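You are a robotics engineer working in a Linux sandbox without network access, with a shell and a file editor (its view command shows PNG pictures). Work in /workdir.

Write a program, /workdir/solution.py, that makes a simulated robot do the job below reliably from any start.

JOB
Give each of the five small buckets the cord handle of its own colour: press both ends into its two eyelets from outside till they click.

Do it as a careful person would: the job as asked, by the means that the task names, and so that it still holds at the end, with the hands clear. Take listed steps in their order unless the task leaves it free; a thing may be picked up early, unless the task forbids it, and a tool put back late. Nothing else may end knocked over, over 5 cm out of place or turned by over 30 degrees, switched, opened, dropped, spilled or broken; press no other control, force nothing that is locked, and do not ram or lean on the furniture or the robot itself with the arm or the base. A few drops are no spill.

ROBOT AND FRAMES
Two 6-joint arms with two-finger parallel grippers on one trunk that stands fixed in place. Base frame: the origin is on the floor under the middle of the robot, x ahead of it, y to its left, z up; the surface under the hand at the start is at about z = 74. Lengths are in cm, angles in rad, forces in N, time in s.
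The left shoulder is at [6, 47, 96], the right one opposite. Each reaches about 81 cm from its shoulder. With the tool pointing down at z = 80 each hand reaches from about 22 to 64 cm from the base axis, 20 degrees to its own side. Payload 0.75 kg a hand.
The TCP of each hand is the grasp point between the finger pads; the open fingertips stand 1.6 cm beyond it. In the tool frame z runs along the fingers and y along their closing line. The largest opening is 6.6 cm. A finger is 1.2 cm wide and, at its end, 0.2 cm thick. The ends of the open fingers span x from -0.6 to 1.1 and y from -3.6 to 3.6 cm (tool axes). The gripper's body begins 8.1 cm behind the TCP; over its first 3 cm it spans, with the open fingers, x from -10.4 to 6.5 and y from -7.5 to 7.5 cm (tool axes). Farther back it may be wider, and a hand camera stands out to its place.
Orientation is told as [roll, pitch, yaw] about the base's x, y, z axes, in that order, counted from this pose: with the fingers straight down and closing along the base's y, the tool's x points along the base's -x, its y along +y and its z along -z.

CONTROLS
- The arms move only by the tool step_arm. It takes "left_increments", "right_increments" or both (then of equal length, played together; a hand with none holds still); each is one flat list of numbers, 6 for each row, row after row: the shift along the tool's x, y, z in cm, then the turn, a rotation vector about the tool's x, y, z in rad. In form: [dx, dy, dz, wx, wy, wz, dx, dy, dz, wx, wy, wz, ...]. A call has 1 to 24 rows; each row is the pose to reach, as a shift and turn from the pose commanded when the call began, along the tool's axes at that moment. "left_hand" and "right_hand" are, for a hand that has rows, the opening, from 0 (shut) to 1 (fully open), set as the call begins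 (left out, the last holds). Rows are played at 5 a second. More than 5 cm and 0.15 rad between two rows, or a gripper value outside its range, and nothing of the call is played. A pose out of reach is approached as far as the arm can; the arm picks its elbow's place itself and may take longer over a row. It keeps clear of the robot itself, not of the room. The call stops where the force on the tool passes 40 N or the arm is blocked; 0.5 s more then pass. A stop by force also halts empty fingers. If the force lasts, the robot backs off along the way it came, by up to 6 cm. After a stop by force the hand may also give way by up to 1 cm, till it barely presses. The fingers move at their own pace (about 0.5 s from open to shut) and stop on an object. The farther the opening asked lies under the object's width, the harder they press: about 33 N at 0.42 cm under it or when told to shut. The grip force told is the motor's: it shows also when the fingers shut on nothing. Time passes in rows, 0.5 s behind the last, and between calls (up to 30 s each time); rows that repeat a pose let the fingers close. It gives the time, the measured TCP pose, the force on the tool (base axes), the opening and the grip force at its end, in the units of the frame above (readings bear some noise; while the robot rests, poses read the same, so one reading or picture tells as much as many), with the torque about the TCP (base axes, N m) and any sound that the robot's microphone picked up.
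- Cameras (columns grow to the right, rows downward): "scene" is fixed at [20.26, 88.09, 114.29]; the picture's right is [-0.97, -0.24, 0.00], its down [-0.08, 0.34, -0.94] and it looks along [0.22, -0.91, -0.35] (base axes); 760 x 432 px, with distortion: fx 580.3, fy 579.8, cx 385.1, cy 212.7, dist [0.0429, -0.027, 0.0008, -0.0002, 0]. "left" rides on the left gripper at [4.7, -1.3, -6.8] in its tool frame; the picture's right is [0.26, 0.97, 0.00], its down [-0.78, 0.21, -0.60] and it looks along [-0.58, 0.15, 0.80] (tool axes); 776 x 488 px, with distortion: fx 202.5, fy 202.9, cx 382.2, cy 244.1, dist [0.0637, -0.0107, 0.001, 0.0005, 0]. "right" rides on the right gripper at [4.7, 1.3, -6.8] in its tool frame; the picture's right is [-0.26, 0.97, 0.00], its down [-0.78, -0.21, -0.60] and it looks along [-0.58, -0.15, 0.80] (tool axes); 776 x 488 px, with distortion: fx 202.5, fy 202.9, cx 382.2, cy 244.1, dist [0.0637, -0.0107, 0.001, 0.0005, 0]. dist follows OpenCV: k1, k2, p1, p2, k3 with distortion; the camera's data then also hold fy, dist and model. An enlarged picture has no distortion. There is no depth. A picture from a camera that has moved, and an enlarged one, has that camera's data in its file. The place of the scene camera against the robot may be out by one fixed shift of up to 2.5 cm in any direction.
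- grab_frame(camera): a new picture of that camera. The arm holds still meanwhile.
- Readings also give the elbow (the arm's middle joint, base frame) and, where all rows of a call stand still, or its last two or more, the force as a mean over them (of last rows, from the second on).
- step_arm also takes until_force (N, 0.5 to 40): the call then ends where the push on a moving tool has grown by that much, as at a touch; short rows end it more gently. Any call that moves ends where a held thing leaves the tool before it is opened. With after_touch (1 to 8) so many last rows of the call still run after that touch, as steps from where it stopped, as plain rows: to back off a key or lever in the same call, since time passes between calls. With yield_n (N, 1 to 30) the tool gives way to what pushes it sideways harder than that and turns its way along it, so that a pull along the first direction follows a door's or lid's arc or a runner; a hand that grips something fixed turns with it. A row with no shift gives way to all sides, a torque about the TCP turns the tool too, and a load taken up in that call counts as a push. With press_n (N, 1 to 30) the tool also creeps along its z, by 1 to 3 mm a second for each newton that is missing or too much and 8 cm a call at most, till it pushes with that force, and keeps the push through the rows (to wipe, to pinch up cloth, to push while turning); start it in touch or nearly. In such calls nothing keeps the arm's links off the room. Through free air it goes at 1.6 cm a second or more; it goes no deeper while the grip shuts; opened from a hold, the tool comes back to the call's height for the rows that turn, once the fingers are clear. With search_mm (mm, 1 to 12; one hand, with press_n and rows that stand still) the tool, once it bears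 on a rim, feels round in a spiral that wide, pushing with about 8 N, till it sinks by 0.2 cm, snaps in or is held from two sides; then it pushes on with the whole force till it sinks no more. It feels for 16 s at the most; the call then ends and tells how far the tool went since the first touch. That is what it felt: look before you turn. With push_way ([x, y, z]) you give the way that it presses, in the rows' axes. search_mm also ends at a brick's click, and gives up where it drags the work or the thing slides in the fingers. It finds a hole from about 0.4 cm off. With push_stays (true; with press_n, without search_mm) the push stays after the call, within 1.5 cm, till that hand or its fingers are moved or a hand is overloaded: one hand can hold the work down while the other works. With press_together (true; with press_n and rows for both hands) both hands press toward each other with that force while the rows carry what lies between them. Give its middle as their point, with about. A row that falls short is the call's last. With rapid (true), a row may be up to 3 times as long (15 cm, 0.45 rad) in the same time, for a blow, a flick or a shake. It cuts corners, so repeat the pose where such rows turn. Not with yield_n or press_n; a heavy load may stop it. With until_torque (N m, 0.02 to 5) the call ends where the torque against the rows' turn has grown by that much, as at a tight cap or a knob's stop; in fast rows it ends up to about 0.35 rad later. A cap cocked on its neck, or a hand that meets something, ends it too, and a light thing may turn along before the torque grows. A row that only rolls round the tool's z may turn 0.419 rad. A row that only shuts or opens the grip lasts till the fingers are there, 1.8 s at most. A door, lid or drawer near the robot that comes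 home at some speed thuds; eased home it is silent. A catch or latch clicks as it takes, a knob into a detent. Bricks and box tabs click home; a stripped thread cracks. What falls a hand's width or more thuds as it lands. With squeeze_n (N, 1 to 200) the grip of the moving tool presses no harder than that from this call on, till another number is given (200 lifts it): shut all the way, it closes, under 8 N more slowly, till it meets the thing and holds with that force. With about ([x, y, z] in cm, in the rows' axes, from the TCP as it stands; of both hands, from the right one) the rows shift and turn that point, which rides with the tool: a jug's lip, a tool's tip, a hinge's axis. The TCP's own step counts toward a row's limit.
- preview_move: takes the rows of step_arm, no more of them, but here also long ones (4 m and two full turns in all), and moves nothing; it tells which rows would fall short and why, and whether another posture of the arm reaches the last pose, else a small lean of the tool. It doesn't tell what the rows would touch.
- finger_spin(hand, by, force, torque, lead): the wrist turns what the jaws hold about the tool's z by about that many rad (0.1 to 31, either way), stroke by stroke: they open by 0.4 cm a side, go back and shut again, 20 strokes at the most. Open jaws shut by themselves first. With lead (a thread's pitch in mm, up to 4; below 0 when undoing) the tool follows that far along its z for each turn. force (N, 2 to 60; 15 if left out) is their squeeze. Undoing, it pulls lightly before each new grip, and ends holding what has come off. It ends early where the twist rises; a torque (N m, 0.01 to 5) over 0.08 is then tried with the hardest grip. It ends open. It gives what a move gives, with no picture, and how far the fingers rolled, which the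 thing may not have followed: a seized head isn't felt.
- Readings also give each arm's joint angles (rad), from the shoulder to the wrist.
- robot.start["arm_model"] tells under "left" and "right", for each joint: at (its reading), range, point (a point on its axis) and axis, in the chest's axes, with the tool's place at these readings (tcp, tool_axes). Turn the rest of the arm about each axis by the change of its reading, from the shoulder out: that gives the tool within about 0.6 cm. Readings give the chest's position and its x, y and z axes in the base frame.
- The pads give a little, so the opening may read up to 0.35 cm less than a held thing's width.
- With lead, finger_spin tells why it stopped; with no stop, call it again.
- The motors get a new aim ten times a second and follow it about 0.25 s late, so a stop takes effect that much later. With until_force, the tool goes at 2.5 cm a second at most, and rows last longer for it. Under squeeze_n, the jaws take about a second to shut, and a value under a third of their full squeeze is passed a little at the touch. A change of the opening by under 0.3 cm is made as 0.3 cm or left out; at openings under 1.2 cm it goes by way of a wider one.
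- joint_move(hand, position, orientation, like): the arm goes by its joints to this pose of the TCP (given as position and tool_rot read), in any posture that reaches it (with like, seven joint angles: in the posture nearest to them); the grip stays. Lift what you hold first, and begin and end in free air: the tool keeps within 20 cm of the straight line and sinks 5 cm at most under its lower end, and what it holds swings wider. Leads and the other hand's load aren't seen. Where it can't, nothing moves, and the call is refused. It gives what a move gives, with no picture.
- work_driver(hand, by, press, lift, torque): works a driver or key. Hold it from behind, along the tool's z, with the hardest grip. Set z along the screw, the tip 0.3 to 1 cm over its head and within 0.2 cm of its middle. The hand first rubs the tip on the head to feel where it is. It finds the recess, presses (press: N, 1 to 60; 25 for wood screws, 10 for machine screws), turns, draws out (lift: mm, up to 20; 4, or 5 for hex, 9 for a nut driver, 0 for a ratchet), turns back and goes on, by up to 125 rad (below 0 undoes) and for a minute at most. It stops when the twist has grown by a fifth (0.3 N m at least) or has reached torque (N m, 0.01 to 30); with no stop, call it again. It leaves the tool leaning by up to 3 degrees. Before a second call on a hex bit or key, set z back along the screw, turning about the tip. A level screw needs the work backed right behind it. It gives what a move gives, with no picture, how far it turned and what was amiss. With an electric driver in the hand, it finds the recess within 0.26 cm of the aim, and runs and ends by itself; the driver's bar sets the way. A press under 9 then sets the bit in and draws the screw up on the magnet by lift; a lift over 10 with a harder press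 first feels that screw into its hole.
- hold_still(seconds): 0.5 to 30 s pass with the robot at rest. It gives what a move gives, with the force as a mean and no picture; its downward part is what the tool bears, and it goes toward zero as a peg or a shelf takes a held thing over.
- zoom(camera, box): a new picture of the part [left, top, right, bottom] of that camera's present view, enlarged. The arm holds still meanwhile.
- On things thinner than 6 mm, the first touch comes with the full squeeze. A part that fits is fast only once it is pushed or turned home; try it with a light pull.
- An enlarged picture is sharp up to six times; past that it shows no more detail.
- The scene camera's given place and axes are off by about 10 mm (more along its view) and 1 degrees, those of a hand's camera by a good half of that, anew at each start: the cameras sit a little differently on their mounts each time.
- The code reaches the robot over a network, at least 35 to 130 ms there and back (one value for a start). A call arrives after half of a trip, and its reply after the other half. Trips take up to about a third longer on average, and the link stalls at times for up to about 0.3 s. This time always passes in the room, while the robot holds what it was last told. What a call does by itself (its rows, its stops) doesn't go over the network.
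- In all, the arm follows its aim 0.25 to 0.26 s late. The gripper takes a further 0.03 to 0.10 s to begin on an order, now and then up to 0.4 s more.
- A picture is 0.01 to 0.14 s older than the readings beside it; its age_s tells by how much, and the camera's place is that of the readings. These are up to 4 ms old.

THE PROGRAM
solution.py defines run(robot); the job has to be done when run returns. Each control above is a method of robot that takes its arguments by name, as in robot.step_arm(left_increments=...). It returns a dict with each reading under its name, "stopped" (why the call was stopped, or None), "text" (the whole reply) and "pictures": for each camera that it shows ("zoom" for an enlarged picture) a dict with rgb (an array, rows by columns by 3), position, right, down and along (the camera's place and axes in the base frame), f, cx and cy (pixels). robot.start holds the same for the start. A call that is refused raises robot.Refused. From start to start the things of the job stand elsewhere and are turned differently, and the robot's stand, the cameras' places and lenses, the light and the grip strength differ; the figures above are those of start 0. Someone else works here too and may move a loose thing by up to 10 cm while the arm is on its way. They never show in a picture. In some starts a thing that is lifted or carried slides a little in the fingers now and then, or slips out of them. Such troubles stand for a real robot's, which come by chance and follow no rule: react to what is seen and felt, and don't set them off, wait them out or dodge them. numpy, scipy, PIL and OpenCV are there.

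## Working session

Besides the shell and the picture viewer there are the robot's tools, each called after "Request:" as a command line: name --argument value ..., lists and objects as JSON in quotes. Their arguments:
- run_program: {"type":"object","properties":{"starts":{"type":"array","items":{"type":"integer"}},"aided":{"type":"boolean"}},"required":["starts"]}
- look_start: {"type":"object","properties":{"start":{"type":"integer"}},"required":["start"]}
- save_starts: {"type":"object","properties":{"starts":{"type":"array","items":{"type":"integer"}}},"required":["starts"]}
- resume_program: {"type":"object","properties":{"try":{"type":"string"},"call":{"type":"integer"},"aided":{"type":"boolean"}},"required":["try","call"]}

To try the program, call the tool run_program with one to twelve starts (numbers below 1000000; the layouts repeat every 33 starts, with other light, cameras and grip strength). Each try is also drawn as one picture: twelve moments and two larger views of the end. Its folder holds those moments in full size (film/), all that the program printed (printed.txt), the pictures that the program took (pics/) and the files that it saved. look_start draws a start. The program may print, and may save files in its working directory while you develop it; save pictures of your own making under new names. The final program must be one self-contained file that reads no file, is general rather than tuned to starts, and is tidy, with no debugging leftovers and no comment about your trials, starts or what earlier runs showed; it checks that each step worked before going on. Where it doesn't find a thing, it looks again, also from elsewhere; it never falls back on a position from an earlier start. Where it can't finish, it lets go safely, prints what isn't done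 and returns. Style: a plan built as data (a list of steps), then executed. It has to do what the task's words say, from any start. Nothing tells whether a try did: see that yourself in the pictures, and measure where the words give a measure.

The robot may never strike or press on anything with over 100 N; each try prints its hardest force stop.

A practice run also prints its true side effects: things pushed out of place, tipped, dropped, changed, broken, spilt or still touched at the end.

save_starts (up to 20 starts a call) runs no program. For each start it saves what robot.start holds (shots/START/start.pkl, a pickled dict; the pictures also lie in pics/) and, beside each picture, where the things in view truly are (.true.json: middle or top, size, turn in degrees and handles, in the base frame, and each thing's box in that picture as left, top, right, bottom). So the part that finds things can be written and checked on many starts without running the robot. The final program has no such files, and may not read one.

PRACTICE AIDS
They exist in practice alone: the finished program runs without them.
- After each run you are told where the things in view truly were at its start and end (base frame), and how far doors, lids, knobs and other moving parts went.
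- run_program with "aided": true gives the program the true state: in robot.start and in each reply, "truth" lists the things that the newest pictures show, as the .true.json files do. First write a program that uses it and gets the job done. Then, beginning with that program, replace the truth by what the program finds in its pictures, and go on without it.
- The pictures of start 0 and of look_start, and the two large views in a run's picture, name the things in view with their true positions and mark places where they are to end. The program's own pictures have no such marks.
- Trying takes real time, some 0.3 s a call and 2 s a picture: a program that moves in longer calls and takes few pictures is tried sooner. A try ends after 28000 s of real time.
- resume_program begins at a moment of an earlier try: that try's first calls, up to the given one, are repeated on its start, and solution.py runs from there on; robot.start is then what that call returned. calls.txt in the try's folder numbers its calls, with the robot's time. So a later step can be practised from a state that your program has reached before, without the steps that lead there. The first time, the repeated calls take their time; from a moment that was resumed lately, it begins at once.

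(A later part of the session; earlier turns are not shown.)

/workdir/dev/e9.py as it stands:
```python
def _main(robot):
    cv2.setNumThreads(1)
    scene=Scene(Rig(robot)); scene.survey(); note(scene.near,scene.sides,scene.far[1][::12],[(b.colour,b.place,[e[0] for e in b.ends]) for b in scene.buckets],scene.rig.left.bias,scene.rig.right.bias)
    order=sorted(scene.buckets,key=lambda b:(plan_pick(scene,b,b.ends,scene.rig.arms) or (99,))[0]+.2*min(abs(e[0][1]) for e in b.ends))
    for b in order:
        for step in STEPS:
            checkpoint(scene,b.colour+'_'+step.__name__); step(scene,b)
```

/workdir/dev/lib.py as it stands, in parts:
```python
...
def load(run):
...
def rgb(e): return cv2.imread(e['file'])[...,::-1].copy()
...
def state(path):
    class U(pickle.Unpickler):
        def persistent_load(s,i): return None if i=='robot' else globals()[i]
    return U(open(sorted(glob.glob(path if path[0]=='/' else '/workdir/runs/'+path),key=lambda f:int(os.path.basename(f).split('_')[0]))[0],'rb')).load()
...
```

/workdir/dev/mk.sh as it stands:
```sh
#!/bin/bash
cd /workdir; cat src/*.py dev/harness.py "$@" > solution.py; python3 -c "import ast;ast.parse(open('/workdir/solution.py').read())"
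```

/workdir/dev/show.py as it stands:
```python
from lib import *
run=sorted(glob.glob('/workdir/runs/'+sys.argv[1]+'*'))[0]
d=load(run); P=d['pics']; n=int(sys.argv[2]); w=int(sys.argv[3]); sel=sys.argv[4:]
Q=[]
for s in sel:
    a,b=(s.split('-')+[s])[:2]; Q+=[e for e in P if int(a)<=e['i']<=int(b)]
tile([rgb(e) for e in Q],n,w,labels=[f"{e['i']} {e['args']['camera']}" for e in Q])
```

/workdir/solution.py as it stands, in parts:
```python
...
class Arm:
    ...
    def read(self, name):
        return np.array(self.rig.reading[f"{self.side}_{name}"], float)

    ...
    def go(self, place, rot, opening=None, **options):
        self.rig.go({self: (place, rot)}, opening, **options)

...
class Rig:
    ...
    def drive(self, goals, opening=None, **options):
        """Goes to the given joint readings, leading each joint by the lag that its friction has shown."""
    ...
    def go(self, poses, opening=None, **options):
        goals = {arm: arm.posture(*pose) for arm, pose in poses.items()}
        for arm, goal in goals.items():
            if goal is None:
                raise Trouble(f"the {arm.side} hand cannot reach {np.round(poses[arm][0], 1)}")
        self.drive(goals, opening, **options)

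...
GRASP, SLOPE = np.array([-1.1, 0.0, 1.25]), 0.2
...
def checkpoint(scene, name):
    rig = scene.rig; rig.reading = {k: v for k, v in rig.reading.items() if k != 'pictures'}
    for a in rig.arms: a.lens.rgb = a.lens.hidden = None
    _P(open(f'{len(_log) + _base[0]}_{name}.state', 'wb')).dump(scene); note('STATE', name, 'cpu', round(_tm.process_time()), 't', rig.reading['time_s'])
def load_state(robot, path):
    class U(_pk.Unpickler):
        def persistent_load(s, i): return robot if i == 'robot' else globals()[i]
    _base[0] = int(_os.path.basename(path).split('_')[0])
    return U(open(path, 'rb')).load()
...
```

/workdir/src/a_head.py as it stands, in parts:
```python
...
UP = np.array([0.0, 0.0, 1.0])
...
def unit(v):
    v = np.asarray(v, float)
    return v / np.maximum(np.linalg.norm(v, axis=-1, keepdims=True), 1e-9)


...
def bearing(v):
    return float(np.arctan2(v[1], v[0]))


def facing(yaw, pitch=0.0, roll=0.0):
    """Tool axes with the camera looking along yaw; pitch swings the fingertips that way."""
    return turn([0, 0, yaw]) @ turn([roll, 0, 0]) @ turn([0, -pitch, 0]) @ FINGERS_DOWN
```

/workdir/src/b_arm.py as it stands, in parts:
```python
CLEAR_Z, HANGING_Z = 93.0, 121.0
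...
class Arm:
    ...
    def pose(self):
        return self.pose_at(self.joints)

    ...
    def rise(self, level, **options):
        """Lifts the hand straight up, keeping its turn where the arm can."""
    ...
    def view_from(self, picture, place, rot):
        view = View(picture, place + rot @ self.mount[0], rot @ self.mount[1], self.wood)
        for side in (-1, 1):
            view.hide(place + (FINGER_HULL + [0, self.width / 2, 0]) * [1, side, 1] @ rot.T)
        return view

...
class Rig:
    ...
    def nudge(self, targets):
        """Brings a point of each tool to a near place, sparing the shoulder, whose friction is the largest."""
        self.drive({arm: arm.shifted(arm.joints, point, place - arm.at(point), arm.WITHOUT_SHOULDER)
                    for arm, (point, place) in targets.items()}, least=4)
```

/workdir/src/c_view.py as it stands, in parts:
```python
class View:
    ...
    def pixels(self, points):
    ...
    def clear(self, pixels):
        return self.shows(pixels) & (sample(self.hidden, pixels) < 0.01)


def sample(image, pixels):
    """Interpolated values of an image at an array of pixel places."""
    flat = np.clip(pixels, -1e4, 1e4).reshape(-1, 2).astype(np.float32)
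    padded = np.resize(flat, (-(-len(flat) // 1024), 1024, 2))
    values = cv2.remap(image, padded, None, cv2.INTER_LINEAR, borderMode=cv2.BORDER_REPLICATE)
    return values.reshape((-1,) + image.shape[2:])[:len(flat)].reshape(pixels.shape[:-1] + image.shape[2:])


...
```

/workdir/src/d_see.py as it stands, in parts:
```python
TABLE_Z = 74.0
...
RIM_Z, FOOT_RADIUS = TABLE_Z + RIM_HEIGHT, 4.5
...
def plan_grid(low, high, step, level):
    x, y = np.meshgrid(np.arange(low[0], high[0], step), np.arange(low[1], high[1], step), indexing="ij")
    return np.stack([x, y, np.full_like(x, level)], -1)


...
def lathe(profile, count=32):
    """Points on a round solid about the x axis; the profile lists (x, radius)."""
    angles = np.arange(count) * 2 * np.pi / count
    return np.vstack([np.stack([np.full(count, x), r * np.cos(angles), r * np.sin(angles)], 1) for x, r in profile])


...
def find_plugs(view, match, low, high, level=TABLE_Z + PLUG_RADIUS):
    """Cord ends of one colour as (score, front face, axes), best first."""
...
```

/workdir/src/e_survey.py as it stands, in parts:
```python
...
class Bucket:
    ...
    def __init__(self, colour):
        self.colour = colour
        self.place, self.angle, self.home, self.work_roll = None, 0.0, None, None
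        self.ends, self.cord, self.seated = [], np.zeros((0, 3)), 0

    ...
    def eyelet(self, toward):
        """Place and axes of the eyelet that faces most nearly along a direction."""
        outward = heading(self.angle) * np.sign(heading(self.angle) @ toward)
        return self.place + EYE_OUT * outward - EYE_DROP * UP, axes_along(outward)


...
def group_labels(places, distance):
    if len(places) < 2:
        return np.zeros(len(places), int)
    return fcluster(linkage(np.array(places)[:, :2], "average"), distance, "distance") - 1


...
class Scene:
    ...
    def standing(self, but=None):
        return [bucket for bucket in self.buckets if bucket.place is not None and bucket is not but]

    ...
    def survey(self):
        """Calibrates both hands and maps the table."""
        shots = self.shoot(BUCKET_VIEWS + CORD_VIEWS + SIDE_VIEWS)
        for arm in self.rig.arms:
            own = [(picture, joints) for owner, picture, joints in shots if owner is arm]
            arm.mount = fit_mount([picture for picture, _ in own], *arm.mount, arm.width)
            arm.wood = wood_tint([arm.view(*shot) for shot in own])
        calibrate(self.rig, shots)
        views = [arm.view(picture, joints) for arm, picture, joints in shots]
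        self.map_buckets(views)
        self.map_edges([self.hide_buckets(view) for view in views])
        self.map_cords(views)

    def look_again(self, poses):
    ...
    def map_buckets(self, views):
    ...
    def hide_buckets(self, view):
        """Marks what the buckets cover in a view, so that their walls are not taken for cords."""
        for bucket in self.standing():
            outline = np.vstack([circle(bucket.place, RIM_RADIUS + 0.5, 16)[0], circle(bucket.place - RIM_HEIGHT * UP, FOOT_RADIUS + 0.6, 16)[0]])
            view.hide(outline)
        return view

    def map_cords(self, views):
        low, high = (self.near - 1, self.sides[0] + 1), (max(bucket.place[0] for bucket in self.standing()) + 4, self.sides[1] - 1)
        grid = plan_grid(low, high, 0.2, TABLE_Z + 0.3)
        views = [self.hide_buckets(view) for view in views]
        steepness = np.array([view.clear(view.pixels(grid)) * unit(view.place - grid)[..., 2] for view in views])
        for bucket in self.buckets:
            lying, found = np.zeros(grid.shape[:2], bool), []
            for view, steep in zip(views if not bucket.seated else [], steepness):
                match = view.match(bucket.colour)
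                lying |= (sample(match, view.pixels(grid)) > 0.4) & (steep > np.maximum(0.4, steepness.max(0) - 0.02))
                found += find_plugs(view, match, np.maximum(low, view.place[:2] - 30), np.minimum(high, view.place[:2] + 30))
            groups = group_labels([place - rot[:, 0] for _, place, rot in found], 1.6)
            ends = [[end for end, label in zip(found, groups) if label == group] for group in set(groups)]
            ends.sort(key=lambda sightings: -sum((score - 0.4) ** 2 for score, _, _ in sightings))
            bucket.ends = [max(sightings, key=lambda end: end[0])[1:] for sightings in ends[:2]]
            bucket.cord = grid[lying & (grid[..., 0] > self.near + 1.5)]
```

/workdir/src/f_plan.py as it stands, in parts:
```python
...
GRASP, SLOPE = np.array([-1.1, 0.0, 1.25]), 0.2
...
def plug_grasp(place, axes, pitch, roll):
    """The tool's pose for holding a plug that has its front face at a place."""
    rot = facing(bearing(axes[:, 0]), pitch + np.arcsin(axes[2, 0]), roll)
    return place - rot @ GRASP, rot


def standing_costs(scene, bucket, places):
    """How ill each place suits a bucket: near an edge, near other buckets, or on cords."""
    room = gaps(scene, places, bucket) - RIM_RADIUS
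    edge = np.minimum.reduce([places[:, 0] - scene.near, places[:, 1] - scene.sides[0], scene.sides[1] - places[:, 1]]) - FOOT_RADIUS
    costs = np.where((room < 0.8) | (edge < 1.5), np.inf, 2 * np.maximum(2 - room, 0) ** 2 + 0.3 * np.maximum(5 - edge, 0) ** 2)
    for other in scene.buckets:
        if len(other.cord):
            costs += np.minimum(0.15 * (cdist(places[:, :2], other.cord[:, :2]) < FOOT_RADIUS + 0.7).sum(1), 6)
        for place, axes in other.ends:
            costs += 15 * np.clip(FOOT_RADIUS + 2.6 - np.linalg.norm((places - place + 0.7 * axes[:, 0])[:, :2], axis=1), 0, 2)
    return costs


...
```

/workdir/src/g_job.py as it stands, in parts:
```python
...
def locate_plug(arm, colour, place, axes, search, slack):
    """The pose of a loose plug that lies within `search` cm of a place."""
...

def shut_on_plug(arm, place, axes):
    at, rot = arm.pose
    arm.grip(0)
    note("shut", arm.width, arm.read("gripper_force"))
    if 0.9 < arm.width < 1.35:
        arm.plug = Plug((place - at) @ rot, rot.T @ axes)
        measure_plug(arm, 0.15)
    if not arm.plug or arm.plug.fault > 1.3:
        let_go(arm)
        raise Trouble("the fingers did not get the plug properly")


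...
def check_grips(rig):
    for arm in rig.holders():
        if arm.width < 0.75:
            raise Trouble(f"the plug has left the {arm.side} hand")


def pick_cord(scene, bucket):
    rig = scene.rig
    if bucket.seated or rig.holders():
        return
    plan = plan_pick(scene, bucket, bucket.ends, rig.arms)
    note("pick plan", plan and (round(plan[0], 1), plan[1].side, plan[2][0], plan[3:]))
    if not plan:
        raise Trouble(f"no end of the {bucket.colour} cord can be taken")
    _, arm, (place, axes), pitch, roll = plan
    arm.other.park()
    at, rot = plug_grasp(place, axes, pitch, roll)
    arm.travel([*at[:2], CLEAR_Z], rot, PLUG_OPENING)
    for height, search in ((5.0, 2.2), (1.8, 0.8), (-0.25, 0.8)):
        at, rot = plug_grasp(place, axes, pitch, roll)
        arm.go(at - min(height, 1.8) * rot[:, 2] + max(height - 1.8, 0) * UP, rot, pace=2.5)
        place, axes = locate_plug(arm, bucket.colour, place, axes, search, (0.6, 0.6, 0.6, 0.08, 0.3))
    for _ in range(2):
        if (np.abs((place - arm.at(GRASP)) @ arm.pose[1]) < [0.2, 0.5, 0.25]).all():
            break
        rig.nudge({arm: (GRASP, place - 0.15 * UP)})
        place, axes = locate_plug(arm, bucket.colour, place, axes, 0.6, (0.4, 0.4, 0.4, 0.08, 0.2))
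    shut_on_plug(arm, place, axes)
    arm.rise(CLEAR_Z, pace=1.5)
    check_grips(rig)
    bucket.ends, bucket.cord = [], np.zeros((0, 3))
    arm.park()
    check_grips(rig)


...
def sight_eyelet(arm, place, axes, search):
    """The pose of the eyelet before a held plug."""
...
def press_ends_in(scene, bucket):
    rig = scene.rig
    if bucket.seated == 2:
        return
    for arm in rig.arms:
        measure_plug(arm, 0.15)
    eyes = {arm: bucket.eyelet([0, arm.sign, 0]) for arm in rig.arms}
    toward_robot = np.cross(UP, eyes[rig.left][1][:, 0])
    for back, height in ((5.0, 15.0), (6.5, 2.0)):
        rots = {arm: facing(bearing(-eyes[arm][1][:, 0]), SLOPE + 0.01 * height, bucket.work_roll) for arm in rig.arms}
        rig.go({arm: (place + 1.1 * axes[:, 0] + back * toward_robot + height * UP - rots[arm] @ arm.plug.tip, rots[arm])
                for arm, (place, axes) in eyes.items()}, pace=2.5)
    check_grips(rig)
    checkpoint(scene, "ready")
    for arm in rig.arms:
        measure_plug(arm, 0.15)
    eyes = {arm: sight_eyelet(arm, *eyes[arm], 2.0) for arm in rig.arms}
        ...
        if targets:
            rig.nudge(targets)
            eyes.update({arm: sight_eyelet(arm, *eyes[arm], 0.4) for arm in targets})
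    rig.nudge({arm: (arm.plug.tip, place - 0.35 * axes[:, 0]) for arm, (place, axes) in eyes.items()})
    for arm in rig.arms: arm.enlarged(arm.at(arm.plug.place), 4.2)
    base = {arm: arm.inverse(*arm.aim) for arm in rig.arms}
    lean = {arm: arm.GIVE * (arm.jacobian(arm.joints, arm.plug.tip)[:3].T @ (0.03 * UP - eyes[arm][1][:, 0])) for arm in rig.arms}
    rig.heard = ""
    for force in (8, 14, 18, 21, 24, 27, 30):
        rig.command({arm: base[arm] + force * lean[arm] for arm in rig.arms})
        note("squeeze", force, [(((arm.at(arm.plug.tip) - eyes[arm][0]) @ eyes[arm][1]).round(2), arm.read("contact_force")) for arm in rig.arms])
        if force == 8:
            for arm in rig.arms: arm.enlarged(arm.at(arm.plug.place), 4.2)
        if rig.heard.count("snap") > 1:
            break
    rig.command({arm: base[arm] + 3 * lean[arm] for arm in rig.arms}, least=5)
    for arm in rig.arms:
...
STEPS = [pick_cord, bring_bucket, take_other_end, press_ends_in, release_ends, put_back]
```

```bash
cd /workdir/dev && cat > t19.py <<'E'
from lib import *
sc=state('028_start0/*_ready.state'); rig=sc.rig; b=sc.buckets[0]
d=load('028_start0'); 
for arm in rig.arms:
    e=[e for e in d['pics'] if e['call']=='grab_frame' and e['args']['camera']==arm.side][-1]; pic=dict(e['pic'],rgb=rgb(e))
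    place,axes=b.eyelet([0,arm.sign,0]); tr=np.cross(UP,axes[:,0])*arm.sign
    for back in (6.5,5,3.5,2):
      for gap in (1.1,2.5):
        out=[]
        for yaw in (0,.3,.6):
          for h in np.arange(0,12,.5):
            rot=facing(bearing(-axes[:,0])-arm.sign*yaw,.2,.25)
            p=place+gap*axes[:,0]+back*tr+h*UP-rot@arm.plug.tip
            v=arm.view_from(pic,p,rot)
            if v.clear(v.pixels(place+lathe([(0,1.2)])@axes.T)).all():
                out.append((yaw,float(h),round(float(unit(v.place-place)@axes[:,0]),2))); break
        print(arm.side,back,gap,out)
E
python3 t19.py
```

```text
left 6.5 1.1 [(0, 3.5, 0.58), (0.3, 0.5, 0.73), (0.6, 0.0, 0.8)]
left 6.5 2.5 [(0, 5.5, 0.59), (0.3, 2.5, 0.72), (0.6, 0.0, 0.83)]
left 5 1.1 [(0, 4.5, 0.59), (0.3, 2.5, 0.71), (0.6, 1.0, 0.79)]
left 5 2.5 [(0, 6.5, 0.59), (0.3, 4.0, 0.71), (0.6, 2.0, 0.79)]
left 3.5 1.1 [(0, 5.5, 0.59), (0.3, 4.0, 0.68), (0.6, 3.0, 0.73)]
left 3.5 2.5 [(0, 7.5, 0.59), (0.3, 6.0, 0.67), (0.6, 4.0, 0.74)]
left 2 1.1 [(0, 5.5, 0.61), (0.3, 5.0, 0.66), (0.6, 4.5, 0.68)]
left 2 2.5 [(0, 8.0, 0.59), (0.3, 6.5, 0.67), (0.6, 6.0, 0.68)]
right 6.5 1.1 [(0, 7.0, 0.54), (0.3, 4.5, 0.6), (0.6, 2.0, 0.64)]
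right 6.5 2.5 [(0, 8.5, 0.56), (0.3, 6.0, 0.61), (0.6, 3.5, 0.64)]
right 5 1.1 [(0, 7.0, 0.55), (0.3, 5.0, 0.59), (0.6, 3.5, 0.58)]
right 5 2.5 [(0, 9.0, 0.56), (0.3, 7.0, 0.59), (0.6, 5.0, 0.59)]
right 3.5 1.1 [(0, 7.0, 0.56), (0.3, 6.0, 0.56), (0.6, 4.5, 0.54)]
right 3.5 2.5 [(0, 9.0, 0.56), (0.3, 7.5, 0.58), (0.6, 6.0, 0.56)]
right 2 1.1 [(0, 7.5, 0.55), (0.3, 6.5, 0.55), (0.6, 6.0, 0.48)]
right 2 2.5 [(0, 9.0, 0.57), (0.3, 8.0, 0.56), (0.6, 7.5, 0.51)]
```

```bash
cd /workdir && python3 - <<'E'
import re
s=open('src/g_job.py').read()
a=s.index('    for back, height in ((5.0, 15.0), (6.5, 2.0)):'); b=s.index('    for _ in range(2):\n        rig.drive({arm: line_up')
s=s[:a]+'''    for back, height in ((6.0, 15.0), (7.0, 7.5), (6.0, 1.5)):
        rots = {arm: facing(bearing(-eyes[arm][1][:, 0]), SLOPE, bucket.work_roll) for arm in rig.arms}
        rig.go({arm: (place + 1.1 * axes[:, 0] + back * toward_robot + height * UP - rots[arm] @ arm.plug.tip, rots[arm])
                for arm, (place, axes) in eyes.items()}, pace=2.5)
        if height == 7.5:
            eyes = {arm: sight_eyelet(arm, *eyes[arm], 1.8) for arm in rig.arms}
    check_grips(rig)
    checkpoint(scene, "ready")
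'''+s[b:]
open('src/g_job.py','w').write(s)
E
cat > dev/res.py <<'E'
import sys,glob,os
# res.py RUNGLOB STATEGLOB  -> builds solution.py that resumes there
f=sorted(glob.glob(f'/workdir/runs/{sys.argv[1]}/{sys.argv[2]}.state'),key=lambda f:int(os.path.basename(f).split('_')[0]))[0]
open('/workdir/dev/_res.py','w').write(f'_STATE={f!r}\n')
os.system('/workdir/dev/mk.sh dev/_res.py '+sys.argv[3]); print(f)
E
cat > dev/e10.py <<'E'
def _main(robot):
    cv2.setNumThreads(1)
    scene=load_state(robot,_STATE); b=scene.buckets[0]
    for step in STEPS[3:]:
        checkpoint(scene,b.colour+'_'+step.__name__); step(scene,b)
E
python3 dev/res.py 028_start0 '*press*' dev/e10.py; ls runs/028_start*/*press*
```

```text
/workdir/runs/028_start0/81_green_press_ends_in.state
runs/028_start0/81_green_press_ends_in.state
runs/028_start1/79_green_press_ends_in.state
runs/028_start5/77_green_press_ends_in.state
```

Request:
resume_program --try "028_start0" --call 81

```text
start 0: the program ran to its end; ended at 220 s after 65 calls; force stops 0; side effects: none; picture: runs/029_start0/film.png
truly, at the start (base frame, cm): cord handle middle [31.6, -5.0, 74.3]; cord end middle [29.0, -13.3, 74.6], turned -2.0 degrees; cord end middle [33.6, -13.5, 74.6], turned 178.0 degrees; cord handle middle [32.6, -22.9, 74.3]; cord end middle [27.8, -30.1, 74.6], turned -16.0 degrees; cord end middle [32.3, -31.6, 74.6], turned 160.0 degrees; cord handle middle [31.4, 12.8, 74.3]; cord end middle [30.3, 21.5, 74.6], turned -6.0 degrees; cord end middle [35.0, 20.8, 74.6], turned 169.0 degrees; cord handle middle [30.3, 25.8, 74.3]; cord end middle [27.6, 34.1, 74.6], turned 4.0 degrees; cord end middle [32.4, 34.3, 74.6], turned 179.0 degrees; cord handle middle [36.1, -9.4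, 74.3]; cord end middle [31.4, -2.0, 74.6], turned 18.0 degrees; cord end middle [36.1, -0.6, 74.6], turned -166.0 degrees; small bucket middle [51.1, 17.9, 79.4], turned -99.0 degrees
truly, at the end (base frame, cm): cord handle middle [48.0, 35.6, 79.4]; cord end middle [54.3, 39.3, 83.2], turned 97.0 degrees; cord end middle [41.0, 37.6, 83.2], turned 97.0 degrees; cord handle middle [32.6, -22.9, 74.3]; cord end middle [27.8, -30.1, 74.6], turned -16.0 degrees; cord end middle [32.3, -31.6, 74.6], turned 160.0 degrees; cord handle middle [31.4, 12.8, 74.3]; cord end middle [30.3, 21.5, 74.6], turned -6.0 degrees; cord end middle [35.0, 20.8, 74.6], turned 169.0 degrees; cord handle middle [30.3, 25.8, 74.3]; cord end middle [27.6, 34.1, 74.6], turned 4.0 degrees; cord end middle [32.4, 34.3, 74.6], turned 179.0 degrees; cord handle middle [36.6, -10.2, 74.3]; cord end middle [29.7, -4.7, 74.6], turned 41.0 degrees; cord end middle [36.1, -0.8, 74.6], turned -175.0 degrees; small bucket middle [47.6, 38.5, 79.4], turned -83.0 degrees
```

```bash
cd /workdir && cut -c1-220 runs/029_start0/log.txt | head -90; cd dev; python3 show.py 029_start0 6 290 40-200
```

```text
[81] STATE green_press_ends_in cpu 1 t 138.3
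[82] held left [-1.006  0.019  1.1  ] [-0.978  0.006  0.207] 0.69 fault 0.17
[83] held right [-1.356  0.004  1.298] [-0.993  0.006  0.114] 0.69 fault 0.62
[84]   to left [35.7 -0.8 99.1] err [-0.27 -0.    0.01] F [-3.9  5.  -2.4] w 1.12
[84]   to right [ 34.6 -19.1  99.1] err [-0.08  0.22 -0.04] F [-0.2  0.6  1.3] w 1.12
[85]   to left [34.7 -0.7 91.6] err [-0.08  0.05  0.02] F [ 0.4 -0.6  1.8] w 1.12
[85]   to right [ 33.6 -19.   91.6] err [0.01 0.17 0.03] F [ 0.3 -0.5  1.8] w 1.12
[86] eyelet left [41.508 -4.347 83.307] [ 0.092  0.996 -0.017] 45 rel [-1.005 -6.933 -7.459] F [ 0.4 -0.6  1.8]
[87] eyelet right [ 40.466 -15.886  83.602] [-0.108 -0.994  0.02 ] 45 rel [-1.56   6.779 -7.132] F [ 0.3 -0.5  1.8]
[88]   to left [35.6 -0.8 85.6] err [-0.11  0.06 -0.06] F [0.4 0.5 0.8] w 1.12
[88]   to right [ 34.4 -18.8  86. ] err [-0.05  0.16 -0.01] F [0.1 0.8 0.9] w 1.12
[88] STATE ready cpu 1 t 146.0
[89]   to left [41.6 -1.3 84.2] err [-0.06 -0.05  0.02] F [-2.6  5.  -0.1] w 1.12
[89]   to right [ 40.4 -19.3  84.8] err [0.01 0.06 0.03] F [-3.7 -2.1  0.9] w 1.12
[90] eyelet left [41.525 -4.295 83.144] [ 0.099  0.994 -0.036] 35 rel [-1.081 -0.079 -0.206] F [-2.6  5.  -0.1]
[91] eyelet right [ 40.518 -15.814  83.412] [-0.108 -0.994  0.007] 45 rel [-1.218  0.044 -0.236] F [-3.7 -2.1  0.9]
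[92]   to left [41.6 -1.7 84. ] err [0.08 0.01 0.21] F [ 1.8 -0.8 -0.2] w 1.12
[92]   to right [ 40.5 -18.7  84.5] err [0.07 0.07 0.11] F [ 2.5  1.1 -0.1] w 1.12
[93] eyelet left [41.544 -4.335 83.144] [ 0.09   0.994 -0.06 ] 26 rel [-0.751  0.055 -0.22 ] F [ 1.8 -0.8 -0.2]
[94] eyelet right [ 40.547 -15.802  83.399] [-0.108 -0.994  0.007] 31 rel [-0.638 -0.04  -0.126] F [ 2.5  1.1 -0.1]
[95]   to left [41.5 -2.1 84. ] err [0.1  0.07 0.13] F [ 2.  -2.1  0.2] w 1.12
[95]   to right [ 40.6 -18.4  84.5] err [-0.    0.16 -0.01] F [2.8 0.4 0.4] w 1.12
[96] eyelet left [41.571 -4.398 83.107] [ 0.073  0.995 -0.062] 18 rel [-0.482  0.063 -0.167] F [ 2.  -2.1  0.2]
[97] eyelet right [ 40.558 -15.808  83.406] [-0.109 -0.994  0.002] 22 rel [-0.189  0.018  0.014] F [2.8 0.4 0.4]
[98]   to left [41.6 -2.1 84. ] err [-0.    0.08  0.19] F [0.1 0.  0.1] w 1.12
[98]   to right [ 40.6 -18.4  84.5] err [-0.1   0.08  0.01] F [-1.  -0.6 -1.5] w 1.12
[99] eyelet left [41.499 -4.337 83.104] [ 0.075  0.995 -0.059] 16 rel [-0.371  0.062 -0.182] F [0.1 0.  0.1]
[100] eyelet right [ 40.534 -15.799  83.384] [-0.108 -0.994  0.007] 27 rel [-0.282  0.079 -0.032] F [-1.  -0.6 -1.5]
[101]   to left [41.5 -2.1 84. ] err [ 0.08 -0.    0.05] F [ 2.2 -3.5  0.9] w 1.12
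[102] eyelet left [41.525 -4.291 83.174] [ 0.094  0.994 -0.056] 20 rel [-0.308  0.052  0.02 ] F [ 2.2 -3.5  0.9]
[103]   to left [41.5 -2.7 84. ] err [0.25 0.22 0.06] F [ 2.6  0.6 -0.2] w 1.12
[103]   to right [ 40.6 -17.7  84.5] err [ 0.12 -0.16  0.08] F [ 0.7 -2.2  0.5] w 1.12
[106] squeeze 8 [(([-0.21, -0.18,  0.02]), ([ 1.5,  6.6, -0.4])), (([-0.42, -0.08,  0.11]), ([-1.2, -8.5,  0.6]))]
[109] squeeze 14 [(([-0.43,  0.18,  0.  ]), ([ 1.3, 11.8,  0.6])), (([-0.58, -0.05,  0.12]), ([ -0.1, -12.4,   0.5]))]
[110] HEARD snap, snap
[110] squeeze 18 [(([-0.84,  0.5 ,  0.06]), ([ 0.1, 17.3, -2.1])), (([-0.88, -0.32,  0.19]), ([ -2.5, -15.8,  -0.8]))]
[112] held left [-0.941  0.02   1.023] [-0.977  0.017  0.215] 0.61 fault 0.32
[113] held right [-1.334 -0.005  1.249] [-0.994 -0.002  0.105] 0.63 fault 0.57
[114]   to left [41.5 -2.5 84. ] err [-0.47 -0.71  0.42] F [-1.9 -2.9 -2. ] w 1.12
[114]   to right [ 40.6 -17.9  84.4] err [-0.36  0.68  0.14] F [ 0.6  5.  -0.4] w 1.12
[116] RESULT green ['snap,', 'snap']
[116] STATE green_release_ends cpu 2 t 165.9
[118]   to left [40.6 -0.6 88.9] err [-0.02 -0.07  0.16] F [ 3.7 -5.7 -1.9] w 2.84
[118]   to right [ 41.5 -19.7  89.1] err [0.09 0.07 0.07] F [ 0.1  1.5 -2.5] w 2.84
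[119]   to left [40.1  6.7 94.6] err [-0.04 -0.12  0.17] F [ 3.1 -3.1 -0.1] w 2.84
[119]   to right [ 42.4 -26.6  95.2] err [-0.11  0.11 -0.05] F [ 4.6  1.3 -0.3] w 2.84
[119] STATE green_put_back cpu 3 t 170.8
[120]   to right [ 30. -42. 102.] err [ 0.33 -0.05 -0.32] F [3.3 0.7 1.8] w 6.59
[121]   to left [ 34.   8. 103.] err [-0.08 -0.06 -0.23] F [-2.2  4.6 -2.6] w 6.59
[123]   to left [ 34.  38. 103.] err [ 0.02 -0.09 -0.12] F [ 3.6 -1.6  1.6] w 6.59
[125]   to left [ 30.  42. 102.] err [-0.02 -0.12 -0.29] F [ 2.9 -0.9  1.4] w 6.59
[126]   to right [ 34.  -8. 103.] err [ 0.11 -0.17 -0.31] F [-3.5 -4.  -1.8] w 6.59
[128]   to right [ 34. -38. 103.] err [ 0.19  0.38 -0.27] F [4.5 0.  0.8] w 6.59
[129] back plan [0. 0. 0.] ((4.138853503551674), 'left', ((1.57, 1, 0.5), [(([31.  , 12.5 , 84.55]), 1.8315403977153908), (([46.092, 38.441, 84.55 ]), 1.8315403977153908)]))
[130]   to right [ 30. -42. 102.] err [ 0.04 -0.06 -0.33] F [3.3 0.6 0.8] w 6.59
[131]   to left [40.1  0.4 95.6] err [ 0.03  0.11 -0.18] F [-3.6  4.2 -1. ] w 6.59
[132] sight green [41.103 -9.665 84.733] [0.055 0.016 0.998] 0.98 eye 0.29 2.69
[133]   to left [35.1 -7.2 93. ] err [ 0.09  0.1  -0.23] F [-0.7  0.3  1. ] w 2.81
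[134]   to left [35.1 -7.2 87.3] err [ 0.02  0.01 -0.11] F [ 0.4 -1.   1.5] w 2.81
[135] rim [-0.062 -0.031  0.152] 0.77
[136]   to left [35.3 -9.2 84. ] err [ 0.08 -0.1  -0.  ] F [-2.5  5.7  0.5] w 2.81
[137] shut 0.22
[138]   to left [35.3 -9.4 86.9] err [0.1  0.03 0.19] F [ 0.1 -0.2 -3.2] w 0.22
[139]   to left [32.2  6.9 86.9] err [ 0.2  -0.03  0.17] F [ 2.8 -4.5 -2. ] w 0.18
[140]   to left [47.3 32.8 86.9] err [-0.31 -0.19  0.11] F [ 3.5 -2.3 -0.8] w 0.14
[141]   to left [47.3 32.8 84. ] err [-0.07 -0.1   0.01] F [ 0.2 -0.8  3.7] w 0.14
[143]   to left [45.4 32.  87.6] err [-0.07 -0.07 -0.17] F [ 2.6 -1.2 -0.8] w 2.84
[144]   to left [45.4 31.9 93. ] err [-0.16 -0.1  -0.17] F [ 0.3 -0.2 -3.2] w 2.84
[145]   to left [36.1 37.1 95.6] err [ 0.07 -0.01 -0.13] F [ 3.  -2.  -0.4] w 6.59
[146] sight green [47.651 38.452 84.493] [-0.001 -0.001  1.   ] 1.0 eye 0.39 -3.0
```

View /workdir/dev/m.jpg

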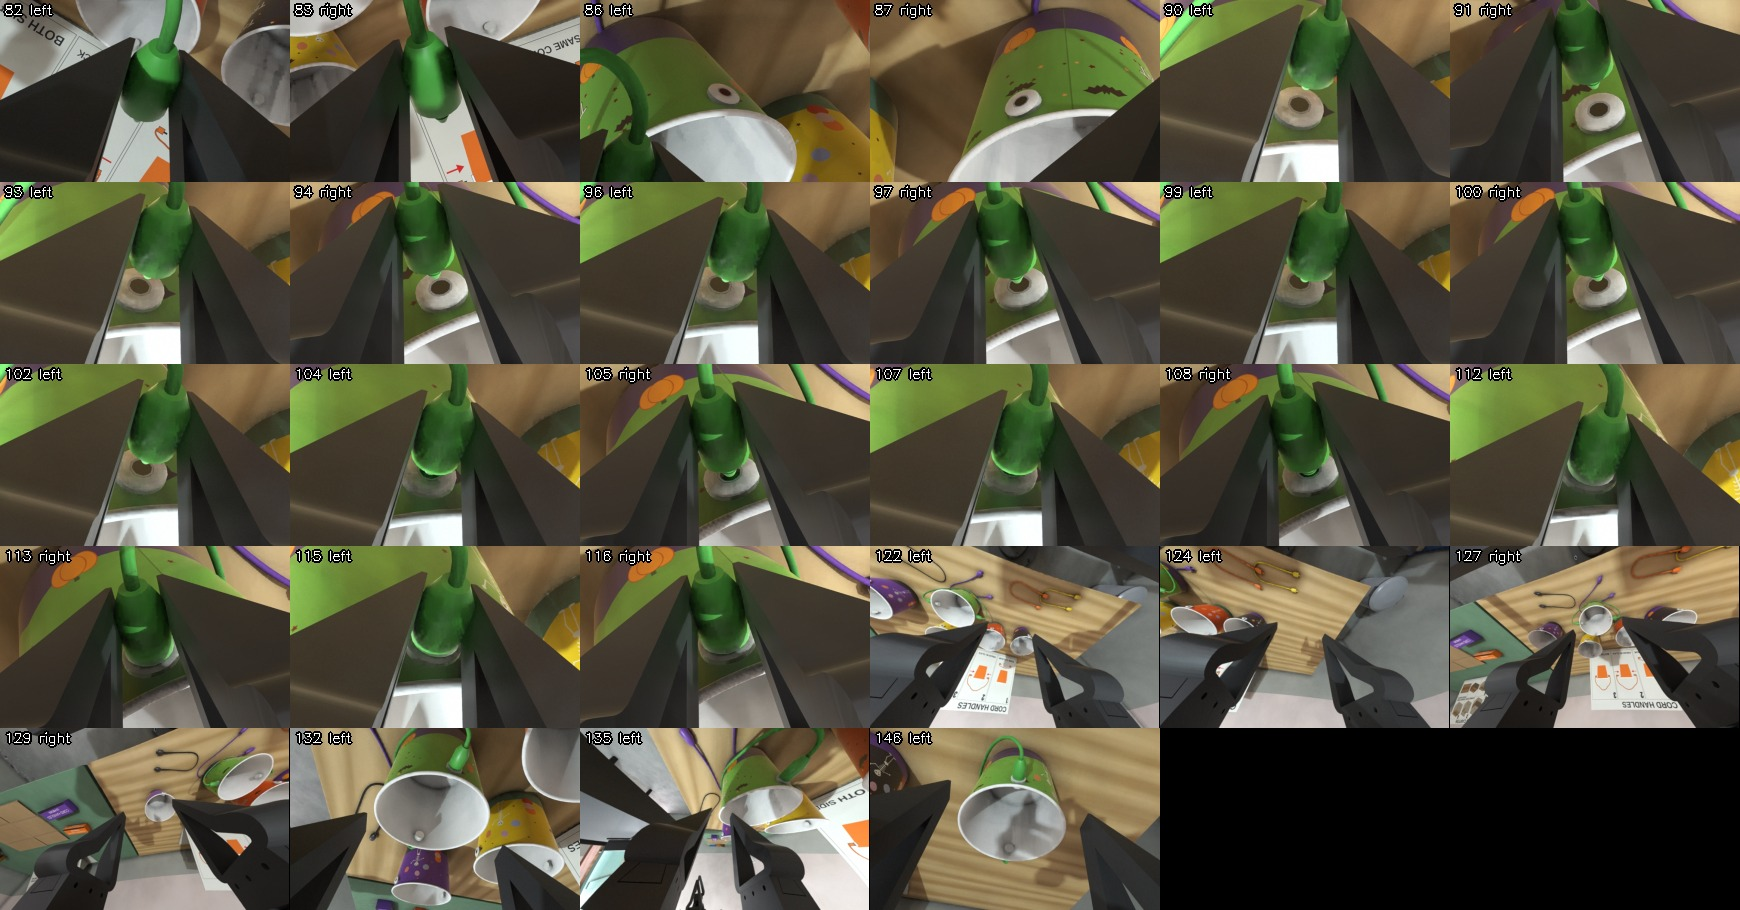

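```bash
cd /workdir && python3 - <<'E'
s=open('src/e_survey.py').read()
a=s.index('    def map_cords(self, views):')
s=s[:a]+'''    def map_cords(self, views):
        """Renews what is known of the loose cords, as far as these views show the table."""
        low, high = (self.near - 1, self.sides[0] + 1), (max(bucket.place[0] for bucket in self.standing()) + 4, self.sides[1] - 1)
        grid = plan_grid(low, high, 0.2, TABLE_Z + 0.3)

        def steepness(points):
            return np.array([view.clear(view.pixels(points)) * unit(view.place - points)[..., 2] for view in views])

        steep = steepness(grid)
        steepest = steep > np.maximum(0.5, steep.max(0) - 0.02)
        for bucket in (bucket for bucket in self.buckets if not bucket.taken):
            lying, found = np.zeros(grid.shape[:2], bool), []
            for view, own in zip(views, steepest):
                match = view.match(bucket.colour)
                lying |= (sample(match, view.pixels(grid)) > 0.4) & own
                found += find_plugs(view, match, np.maximum(low, view.place[:2] - 30), np.minimum(high, view.place[:2] + 30))
            found += [(0.41 if steepness(place[None]).max() > 0.8 else 0.7, place, axes) for place, axes in bucket.ends]
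            groups = group_labels([place - rot[:, 0] for _, place, rot in found], 1.6)
            ends = [[end for end, label in zip(found, groups) if label == group] for group in set(groups)]
            ends.sort(key=lambda sightings: -sum((score - 0.4) ** 2 for score, _, _ in sightings))
            bucket.ends = [max(sightings, key=lambda end: end[0])[1:] for sightings in ends[:2]]
            unseen = bucket.cord[steepness(bucket.cord).max(0) < 0.5] if len(bucket.cord) else bucket.cord
            bucket.cord = np.vstack([grid[lying & (grid[..., 0] > self.near + 1.5)], unseen])
'''
s=s.replace('''        self.map_buckets(views)
        self.map_cords(views)

    def map_edges''','''        self.map_buckets(views)
        self.map_cords([self.hide_buckets(view) for view in views])

    def map_edges''')
s=s.replace('self.ends, self.cord, self.seated = [], np.zeros((0, 3)), 0','self.ends, self.cord = [], np.zeros((0, 3))\n        self.taken, self.seated = False, 0')
open('src/e_survey.py','w').write(s)
s=open('src/g_job.py').read()
a=s.index('    for height, search in ((5.0, 2.2), (1.8, 0.8), (-0.25, 0.8)):'); b=s.index('    shut_on_plug(arm, place, axes)\n    arm.rise(CLEAR_Z')
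s=s[:a]+'''    for height, search, opening in ((5.0, 2.2, None), (1.8, 0.8, None), (0.8 * abs(roll) - 0.1, 0.8, 2.2)):
        at, rot = plug_grasp(place, axes, pitch, roll)
        arm.go(at - min(height, 1.8) * rot[:, 2] + max(height - 1.8, 0) * UP, rot, opening, pace=2.5)
        place, axes = locate_plug(arm, bucket.colour, place, axes, search, (0.6, 0.6, 0.6, 0.08, 0.3))
    for _ in range(2):
        error = (place - arm.at(GRASP)) @ arm.pose[1] * [1, 1, arm.read("contact_force")[2] < 6]
        if (np.abs(error) < [0.2, 0.4, 0.25]).all():
            break
        rig.nudge({arm: (GRASP, arm.at(GRASP + error))})
        place, axes = locate_plug(arm, bucket.colour, place, axes, 0.6, (0.4, 0.4, 0.4, 0.08, 0.2))
'''+s[b:]
s=s.replace('bucket.ends, bucket.cord = [], np.zeros((0, 3))','bucket.taken, bucket.ends, bucket.cord = True, [], np.zeros((0, 3))')
s=s.replace('(8, 14, 18, 21, 24, 27, 30)','(8, 14, 18, 21, 24)')
open('src/g_job.py','w').write(s)
s=open('src/f_plan.py').read()
s=s.replace('''costs += np.minimum(0.15 * (cdist(places[:, :2], other.cord[:, :2]) < FOOT_RADIUS + 0.7).sum(1), 6)''','''under = np.clip((FOOT_RADIUS + 2 - cdist(places[:, :2], other.cord[:, :2])) / 1.5, 0, 1)
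            costs += np.minimum(0.15 * under.sum(1), 6)''')
open('src/f_plan.py','w').write(s)
E
dev/mk.sh dev/e9.py
```

```text
(no output)
```

Request:
run_program --starts '[0,1,5,17]'

```text
start 0: the program ran to its end; ended at 154 s after 95 calls; force stops 0; side effects: cord green a is still touched; cord green b is still touched; picture: runs/030_start0/film.png
truly, at the start (base frame, cm): cord handle middle [31.6, -5.0, 74.3]; cord end middle [29.0, -13.3, 74.6], turned -2.0 degrees; cord end middle [33.6, -13.5, 74.6], turned 178.0 degrees; cord handle middle [32.6, -22.9, 74.3]; cord end middle [27.8, -30.1, 74.6], turned -16.0 degrees; cord end middle [32.3, -31.6, 74.6], turned 160.0 degrees; cord handle middle [31.4, 12.8, 74.3]; cord end middle [30.3, 21.5, 74.6], turned -6.0 degrees; cord end middle [35.0, 20.8, 74.6], turned 169.0 degrees; cord handle middle [30.3, 25.8, 74.3]; cord end middle [27.6, 34.1, 74.6], turned 4.0 degrees; cord end middle [32.4, 34.3, 74.6], turned 179.0 degrees; cord handle middle [36.1, -9.4, 74.3]; cord end middle [31.4, -2.0, 74.6], turned 18.0 degrees; cord end middle [36.1, -0.6, 74.6], turned -166.0 degrees; small bucket middle [51.1, 17.9, 79.4], turned -99.0 degrees
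truly, at the end (base frame, cm): cord handle middle [37.9, -9.8, 80.4]; cord end middle [41.6, -17.8, 83.9], turned -37.0 degrees; cord end middle [40.5, -2.1, 83.7], turned 1.0 degrees; cord handle middle [32.6, -22.9, 74.3]; cord end middle [27.8, -30.1, 74.6], turned -16.0 degrees; cord end middle [32.3, -31.6, 74.6], turned 160.0 degrees; cord handle middle [31.4, 12.8, 74.3]; cord end middle [30.3, 21.5, 74.6], turned -6.0 degrees; cord end middle [35.0, 20.8, 74.6], turned 169.0 degrees; cord handle middle [30.3, 25.8, 74.3]; cord end middle [27.6, 34.1, 74.6], turned 4.0 degrees; cord end middle [32.4, 34.3, 74.6], turned 179.0 degrees; cord handle middle [36.6, -10.0, 74.3]; cord end middle [30.0, -4.4, 74.6], turned -132.0 degrees; cord end middle [36.1, -0.7, 74.6], turned 33.0 degrees; small bucket middle [40.8, -10.0, 79.6], turned -177.0 degrees
n.py", line 1402, in run
    _main(_Spy(robot))
    ~~~~~^^^^^^^^^^^^^
  File "solution.py", line 1426, in _main
    checkpoint(scene,b.colour+'_'+step.__name__); step(scene,b)
                                                  ~~~~^^^^^^^^^
  File "solution.py", line 1321, in press_ends_in
    eyes.update({arm: sight_eyelet(arm, *eyes[arm], 0.4) for arm in targets})
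                      ~~~~~~~~~~~~^^^^^^^^^^^^^^^^^^^^^^
  File "solution.py", line 1281, in sight_eyelet
    raise Trouble(f"the {arm.side} hand does not see its eyelet")
<run_path>.Trouble: the right hand does not see its eyelet

start 1: the program ran to its end; ended at 224 s after 153 calls; force stops 0; side effects: none; picture: runs/030_start1/film.png
truly, at the start (base frame, cm): cord handle middle [45.9, -12.2, 74.3]; cord end middle [42.5, -19.3, 74.6], turned -25.0 degrees; cord end middle [46.7, -21.3, 74.6], turned 155.0 degrees; cord handle middle [32.8, -24.6, 74.3]; cord end middle [35.3, -32.9, 74.6], turned 35.0 degrees; cord end middle [39.3, -30.3, 74.6], turned -150.0 degrees; cord handle middle [45.3, 25.7, 74.3]; cord end middle [38.6, 31.3, 74.6], turned 38.0 degrees; cord end middle [42.5, 34.0, 74.6], turned -148.0 degrees; cord handle middle [37.5, 35.6, 74.3]; cord end middle [38.3, 43.5, 74.6], turned -5.0 degrees; cord end middle [43.1, 42.9, 74.6], turned 170.0 degrees; cord handle middle [37.0, -3.8, 74.3]; cord end middle [33.6, 4.2, 74.6], turned 9.0 degrees; cord end middle [38.3, 4.8, 74.6], turned -175.0 degrees; small bucket middle [58.7, 28.9, 79.4], turned -106.0 degrees
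truly, at the end (base frame, cm): cord handle middle [42.6, 35.6, 77.0]; cord end middle [36.1, 23.4, 74.6], turned -171.0 degrees; cord end middle [52.9, 43.3, 83.2], turned 101.0 degrees; cord handle middle [32.8, -24.6, 74.3]; cord end middle [35.3, -32.9, 74.6], turned 35.0 degrees; cord end middle [39.3, -30.3, 74.6], turned -150.0 degrees; cord handle middle [45.3, 25.7, 74.3]; cord end middle [38.6, 31.3, 74.6], turned 39.0 degrees; cord end middle [42.5, 34.0, 74.6], turned -148.0 degrees; cord handle middle [37.5, 35.6, 74.3]; cord end middle [38.3, 43.5, 74.6], turned -5.0 degrees; cord end middle [43.1, 42.8, 74.6], turned 173.0 degrees; cord handle middle [37.0, -3.8, 74.3]; cord end middle [33.3, 4.2, 74.6], turned 9.0 degrees; cord end middle [38.4, 4.8, 74.6], turned -174.0 degrees; small bucket middle [56.8, -8.4, 79.4], turned -87.0 degrees
^^^^^^^^^^
  File "solution.py", line 1426, in _main
    checkpoint(scene,b.colour+'_'+step.__name__); step(scene,b)
                                                  ~~~~^^^^^^^^^
  File "solution.py", line 1133, in pick_cord
    place, axes = locate_plug(arm, bucket.colour, place, axes, search, (0.6, 0.6, 0.6, 0.08, 0.3))
                  ~~~~~~~~~~~^^^^^^^^^^^^^^^^^^^^^^^^^^^^^^^^^^^^^^^^^^^^^^^^^^^^^^^^^^^^^^^^^^^^^
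  File "solution.py", line 1085, in locate_plug
    raise Trouble(f"the {colour} cord's end is not where it was")
<run_path>.Trouble: the black cord's end is not where it was

start 5: the program ran to its end; ended at 158 s after 101 calls; force stops 0; side effects: cord green a is still touched; cord green b is still touched; picture: runs/030_start5/film.png
truly, at the start (base frame, cm): cord handle middle [35.1, -16.3, 74.3]; cord end middle [35.6, -25.0, 74.6], turned 22.0 degrees; cord end middle [40.2, -23.4, 74.6], turned -163.0 degrees; cord handle middle [28.5, -35.0, 74.3]; cord end middle [30.5, -43.5, 74.6], turned 31.0 degrees; cord end middle [34.7, -41.2, 74.6], turned -153.0 degrees; cord handle middle [36.4, 18.0, 74.3]; cord end middle [34.1, 25.9, 74.6], turned 172.0 degrees; cord end middle [37.6, 26.6, 74.6], turned -172.0 degrees; cord handle middle [29.7, 27.2, 74.3]; cord end middle [27.6, 35.7, 74.6], turned -3.0 degrees; cord end middle [32.6, 35.5, 74.6], turned 177.0 degrees; cord handle middle [40.5, -6.6, 74.3]; cord end middle [36.1, 0.9, 74.6], turned 17.0 degrees; cord end middle [40.7, 2.1, 74.6], turned -168.0 degrees; small bucket middle [51.5, -11.2, 79.4], turned -88.0 degrees
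truly, at the end (base frame, cm): cord handle middle [29.3, -11.1, 80.3]; cord end middle [33.5, -18.4, 83.3], turned 10.0 degrees; cord end middle [31.1, -3.0, 83.4], turned 7.0 degrees; cord handle middle [28.5, -35.0, 74.3]; cord handle middle [36.4, 18.0, 74.3]; cord end middle [34.1, 25.9, 74.6], turned 172.0 degrees; cord end middle [37.6, 26.6, 74.6], turned -172.0 degrees; cord handle middle [29.7, 27.2, 74.3]; cord end middle [27.6, 35.7, 74.6], turned -3.0 degrees; cord end middle [32.6, 35.5, 74.6], turned 177.0 degrees; cord handle middle [40.5, -6.6, 74.3]; cord end middle [36.1, 0.9, 74.6], turned 17.0 degrees; cord end middle [40.7, 2.1, 74.6], turned -168.0 degrees; small bucket middle [32.3, -10.8, 79.4], turned 8.0 degrees; small bucket middle [51.5, -11.2, 79.4], turned -88.0 degrees; small bucket middle [51.5, 3.0, 79.4], turned -86.0 degrees
n.py", line 1402, in run
    _main(_Spy(robot))
    ~~~~~^^^^^^^^^^^^^
  File "solution.py", line 1426, in _main
    checkpoint(scene,b.colour+'_'+step.__name__); step(scene,b)
                                                  ~~~~^^^^^^^^^
  File "solution.py", line 1321, in press_ends_in
    eyes.update({arm: sight_eyelet(arm, *eyes[arm], 0.4) for arm in targets})
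                      ~~~~~~~~~~~~^^^^^^^^^^^^^^^^^^^^^^
  File "solution.py", line 1281, in sight_eyelet
    raise Trouble(f"the {arm.side} hand does not see its eyelet")
<run_path>.Trouble: the right hand does not see its eyelet

start 17: the program ran to its end; ended at 505 s after 358 calls; force stops 0; side effects: none; picture: runs/030_start17/film.png
truly, at the start (base frame, cm): cord handle middle [39.5, -10.1, 74.3]; cord end middle [33.9, -16.8, 74.6], turned -21.0 degrees; cord end middle [38.3, -18.7, 74.6], turned 155.0 degrees; cord handle middle [35.8, -34.7, 74.3]; cord end middle [35.9, -43.4, 74.6], turned 18.0 degrees; cord handle middle [42.5, 9.9, 74.3]; cord end middle [39.6, 16.9, 74.6], turned 27.0 degrees; cord end middle [43.9, 19.1, 74.6], turned -158.0 degrees; cord handle middle [35.5, 35.2, 74.3]; cord end middle [29.2, 41.3, 74.6], turned 32.0 degrees; cord end middle [33.4, 43.7, 74.6], turned -152.0 degrees; cord handle middle [25.7, 7.9, 74.1]; cord end middle [28.6, 16.1, 74.6], turned -36.0 degrees; cord end middle [32.5, 13.3, 74.6], turned -36.0 degrees; small bucket middle [44.2, 39.2, 79.4], turned -70.0 degrees; small bucket middle [51.5, 3.0, 79.4], turned -86.0 degrees
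truly, at the end (base frame, cm): cord handle middle [33.3, -0.7, 74.3]; cord end middle [39.2, 8.9, 74.6], turned 116.0 degrees; cord end middle [42.0, -7.8, 74.8], turned -52.0 degrees; cord handle middle [35.8, -34.7, 74.3]; cord end middle [35.9, -43.4, 74.6], turned 18.0 degrees; cord end middle [40.5, -42.0, 74.6], turned -166.0 degrees; cord handle middle [52.4, 0.0, 79.5]; cord end middle [45.5, 1.8, 83.2], turned -84.0 degrees; cord end middle [58.8, 3.9, 83.2], turned -82.0 degrees; cord handle middle [35.5, 35.2, 74.3]; cord end middle [29.2, 41.3, 74.6], turned 32.0 degrees; cord end middle [33.4, 43.7, 74.6], turned -152.0 degrees; cord handle middle [43.4, -28.7, 79.2]; cord end middle [36.6, -30.7, 83.2], turned 85.0 degrees; cord end middle [50.0, -31.6, 83.2], turned 89.0 degrees; small bucket middle [44.1, 38.9, 79.4], turned -62.0 degrees
    ~~~~^^^^^^^^^
  File "solution.py", line 1132, in pick_cord
    arm.go(at - min(height, 1.8) * rot[:, 2] + max(height - 1.8, 0) * UP, rot, opening, pace=2.5)
    ~~~~~~^^^^^^^^^^^^^^^^^^^^^^^^^^^^^^^^^^^^^^^^^^^^^^^^^^^^^^^^^^^^^^^^^^^^^^^^^^^^^^^^^^^^^^^
  File "solution.py", line 184, in go
    self.rig.go({self: (place, rot)}, opening, **options)
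    ~~~~~~~~~~~^^^^^^^^^^^^^^^^^^^^^^^^^^^^^^^^^^^^^^^^^^
  File "solution.py", line 303, in go
    raise Trouble(f"the {arm.side} hand cannot reach {np.round(poses[arm][0], 1)}")
<run_path>.Trouble: the left hand cannot reach [29.1 40.4 80.5]
```

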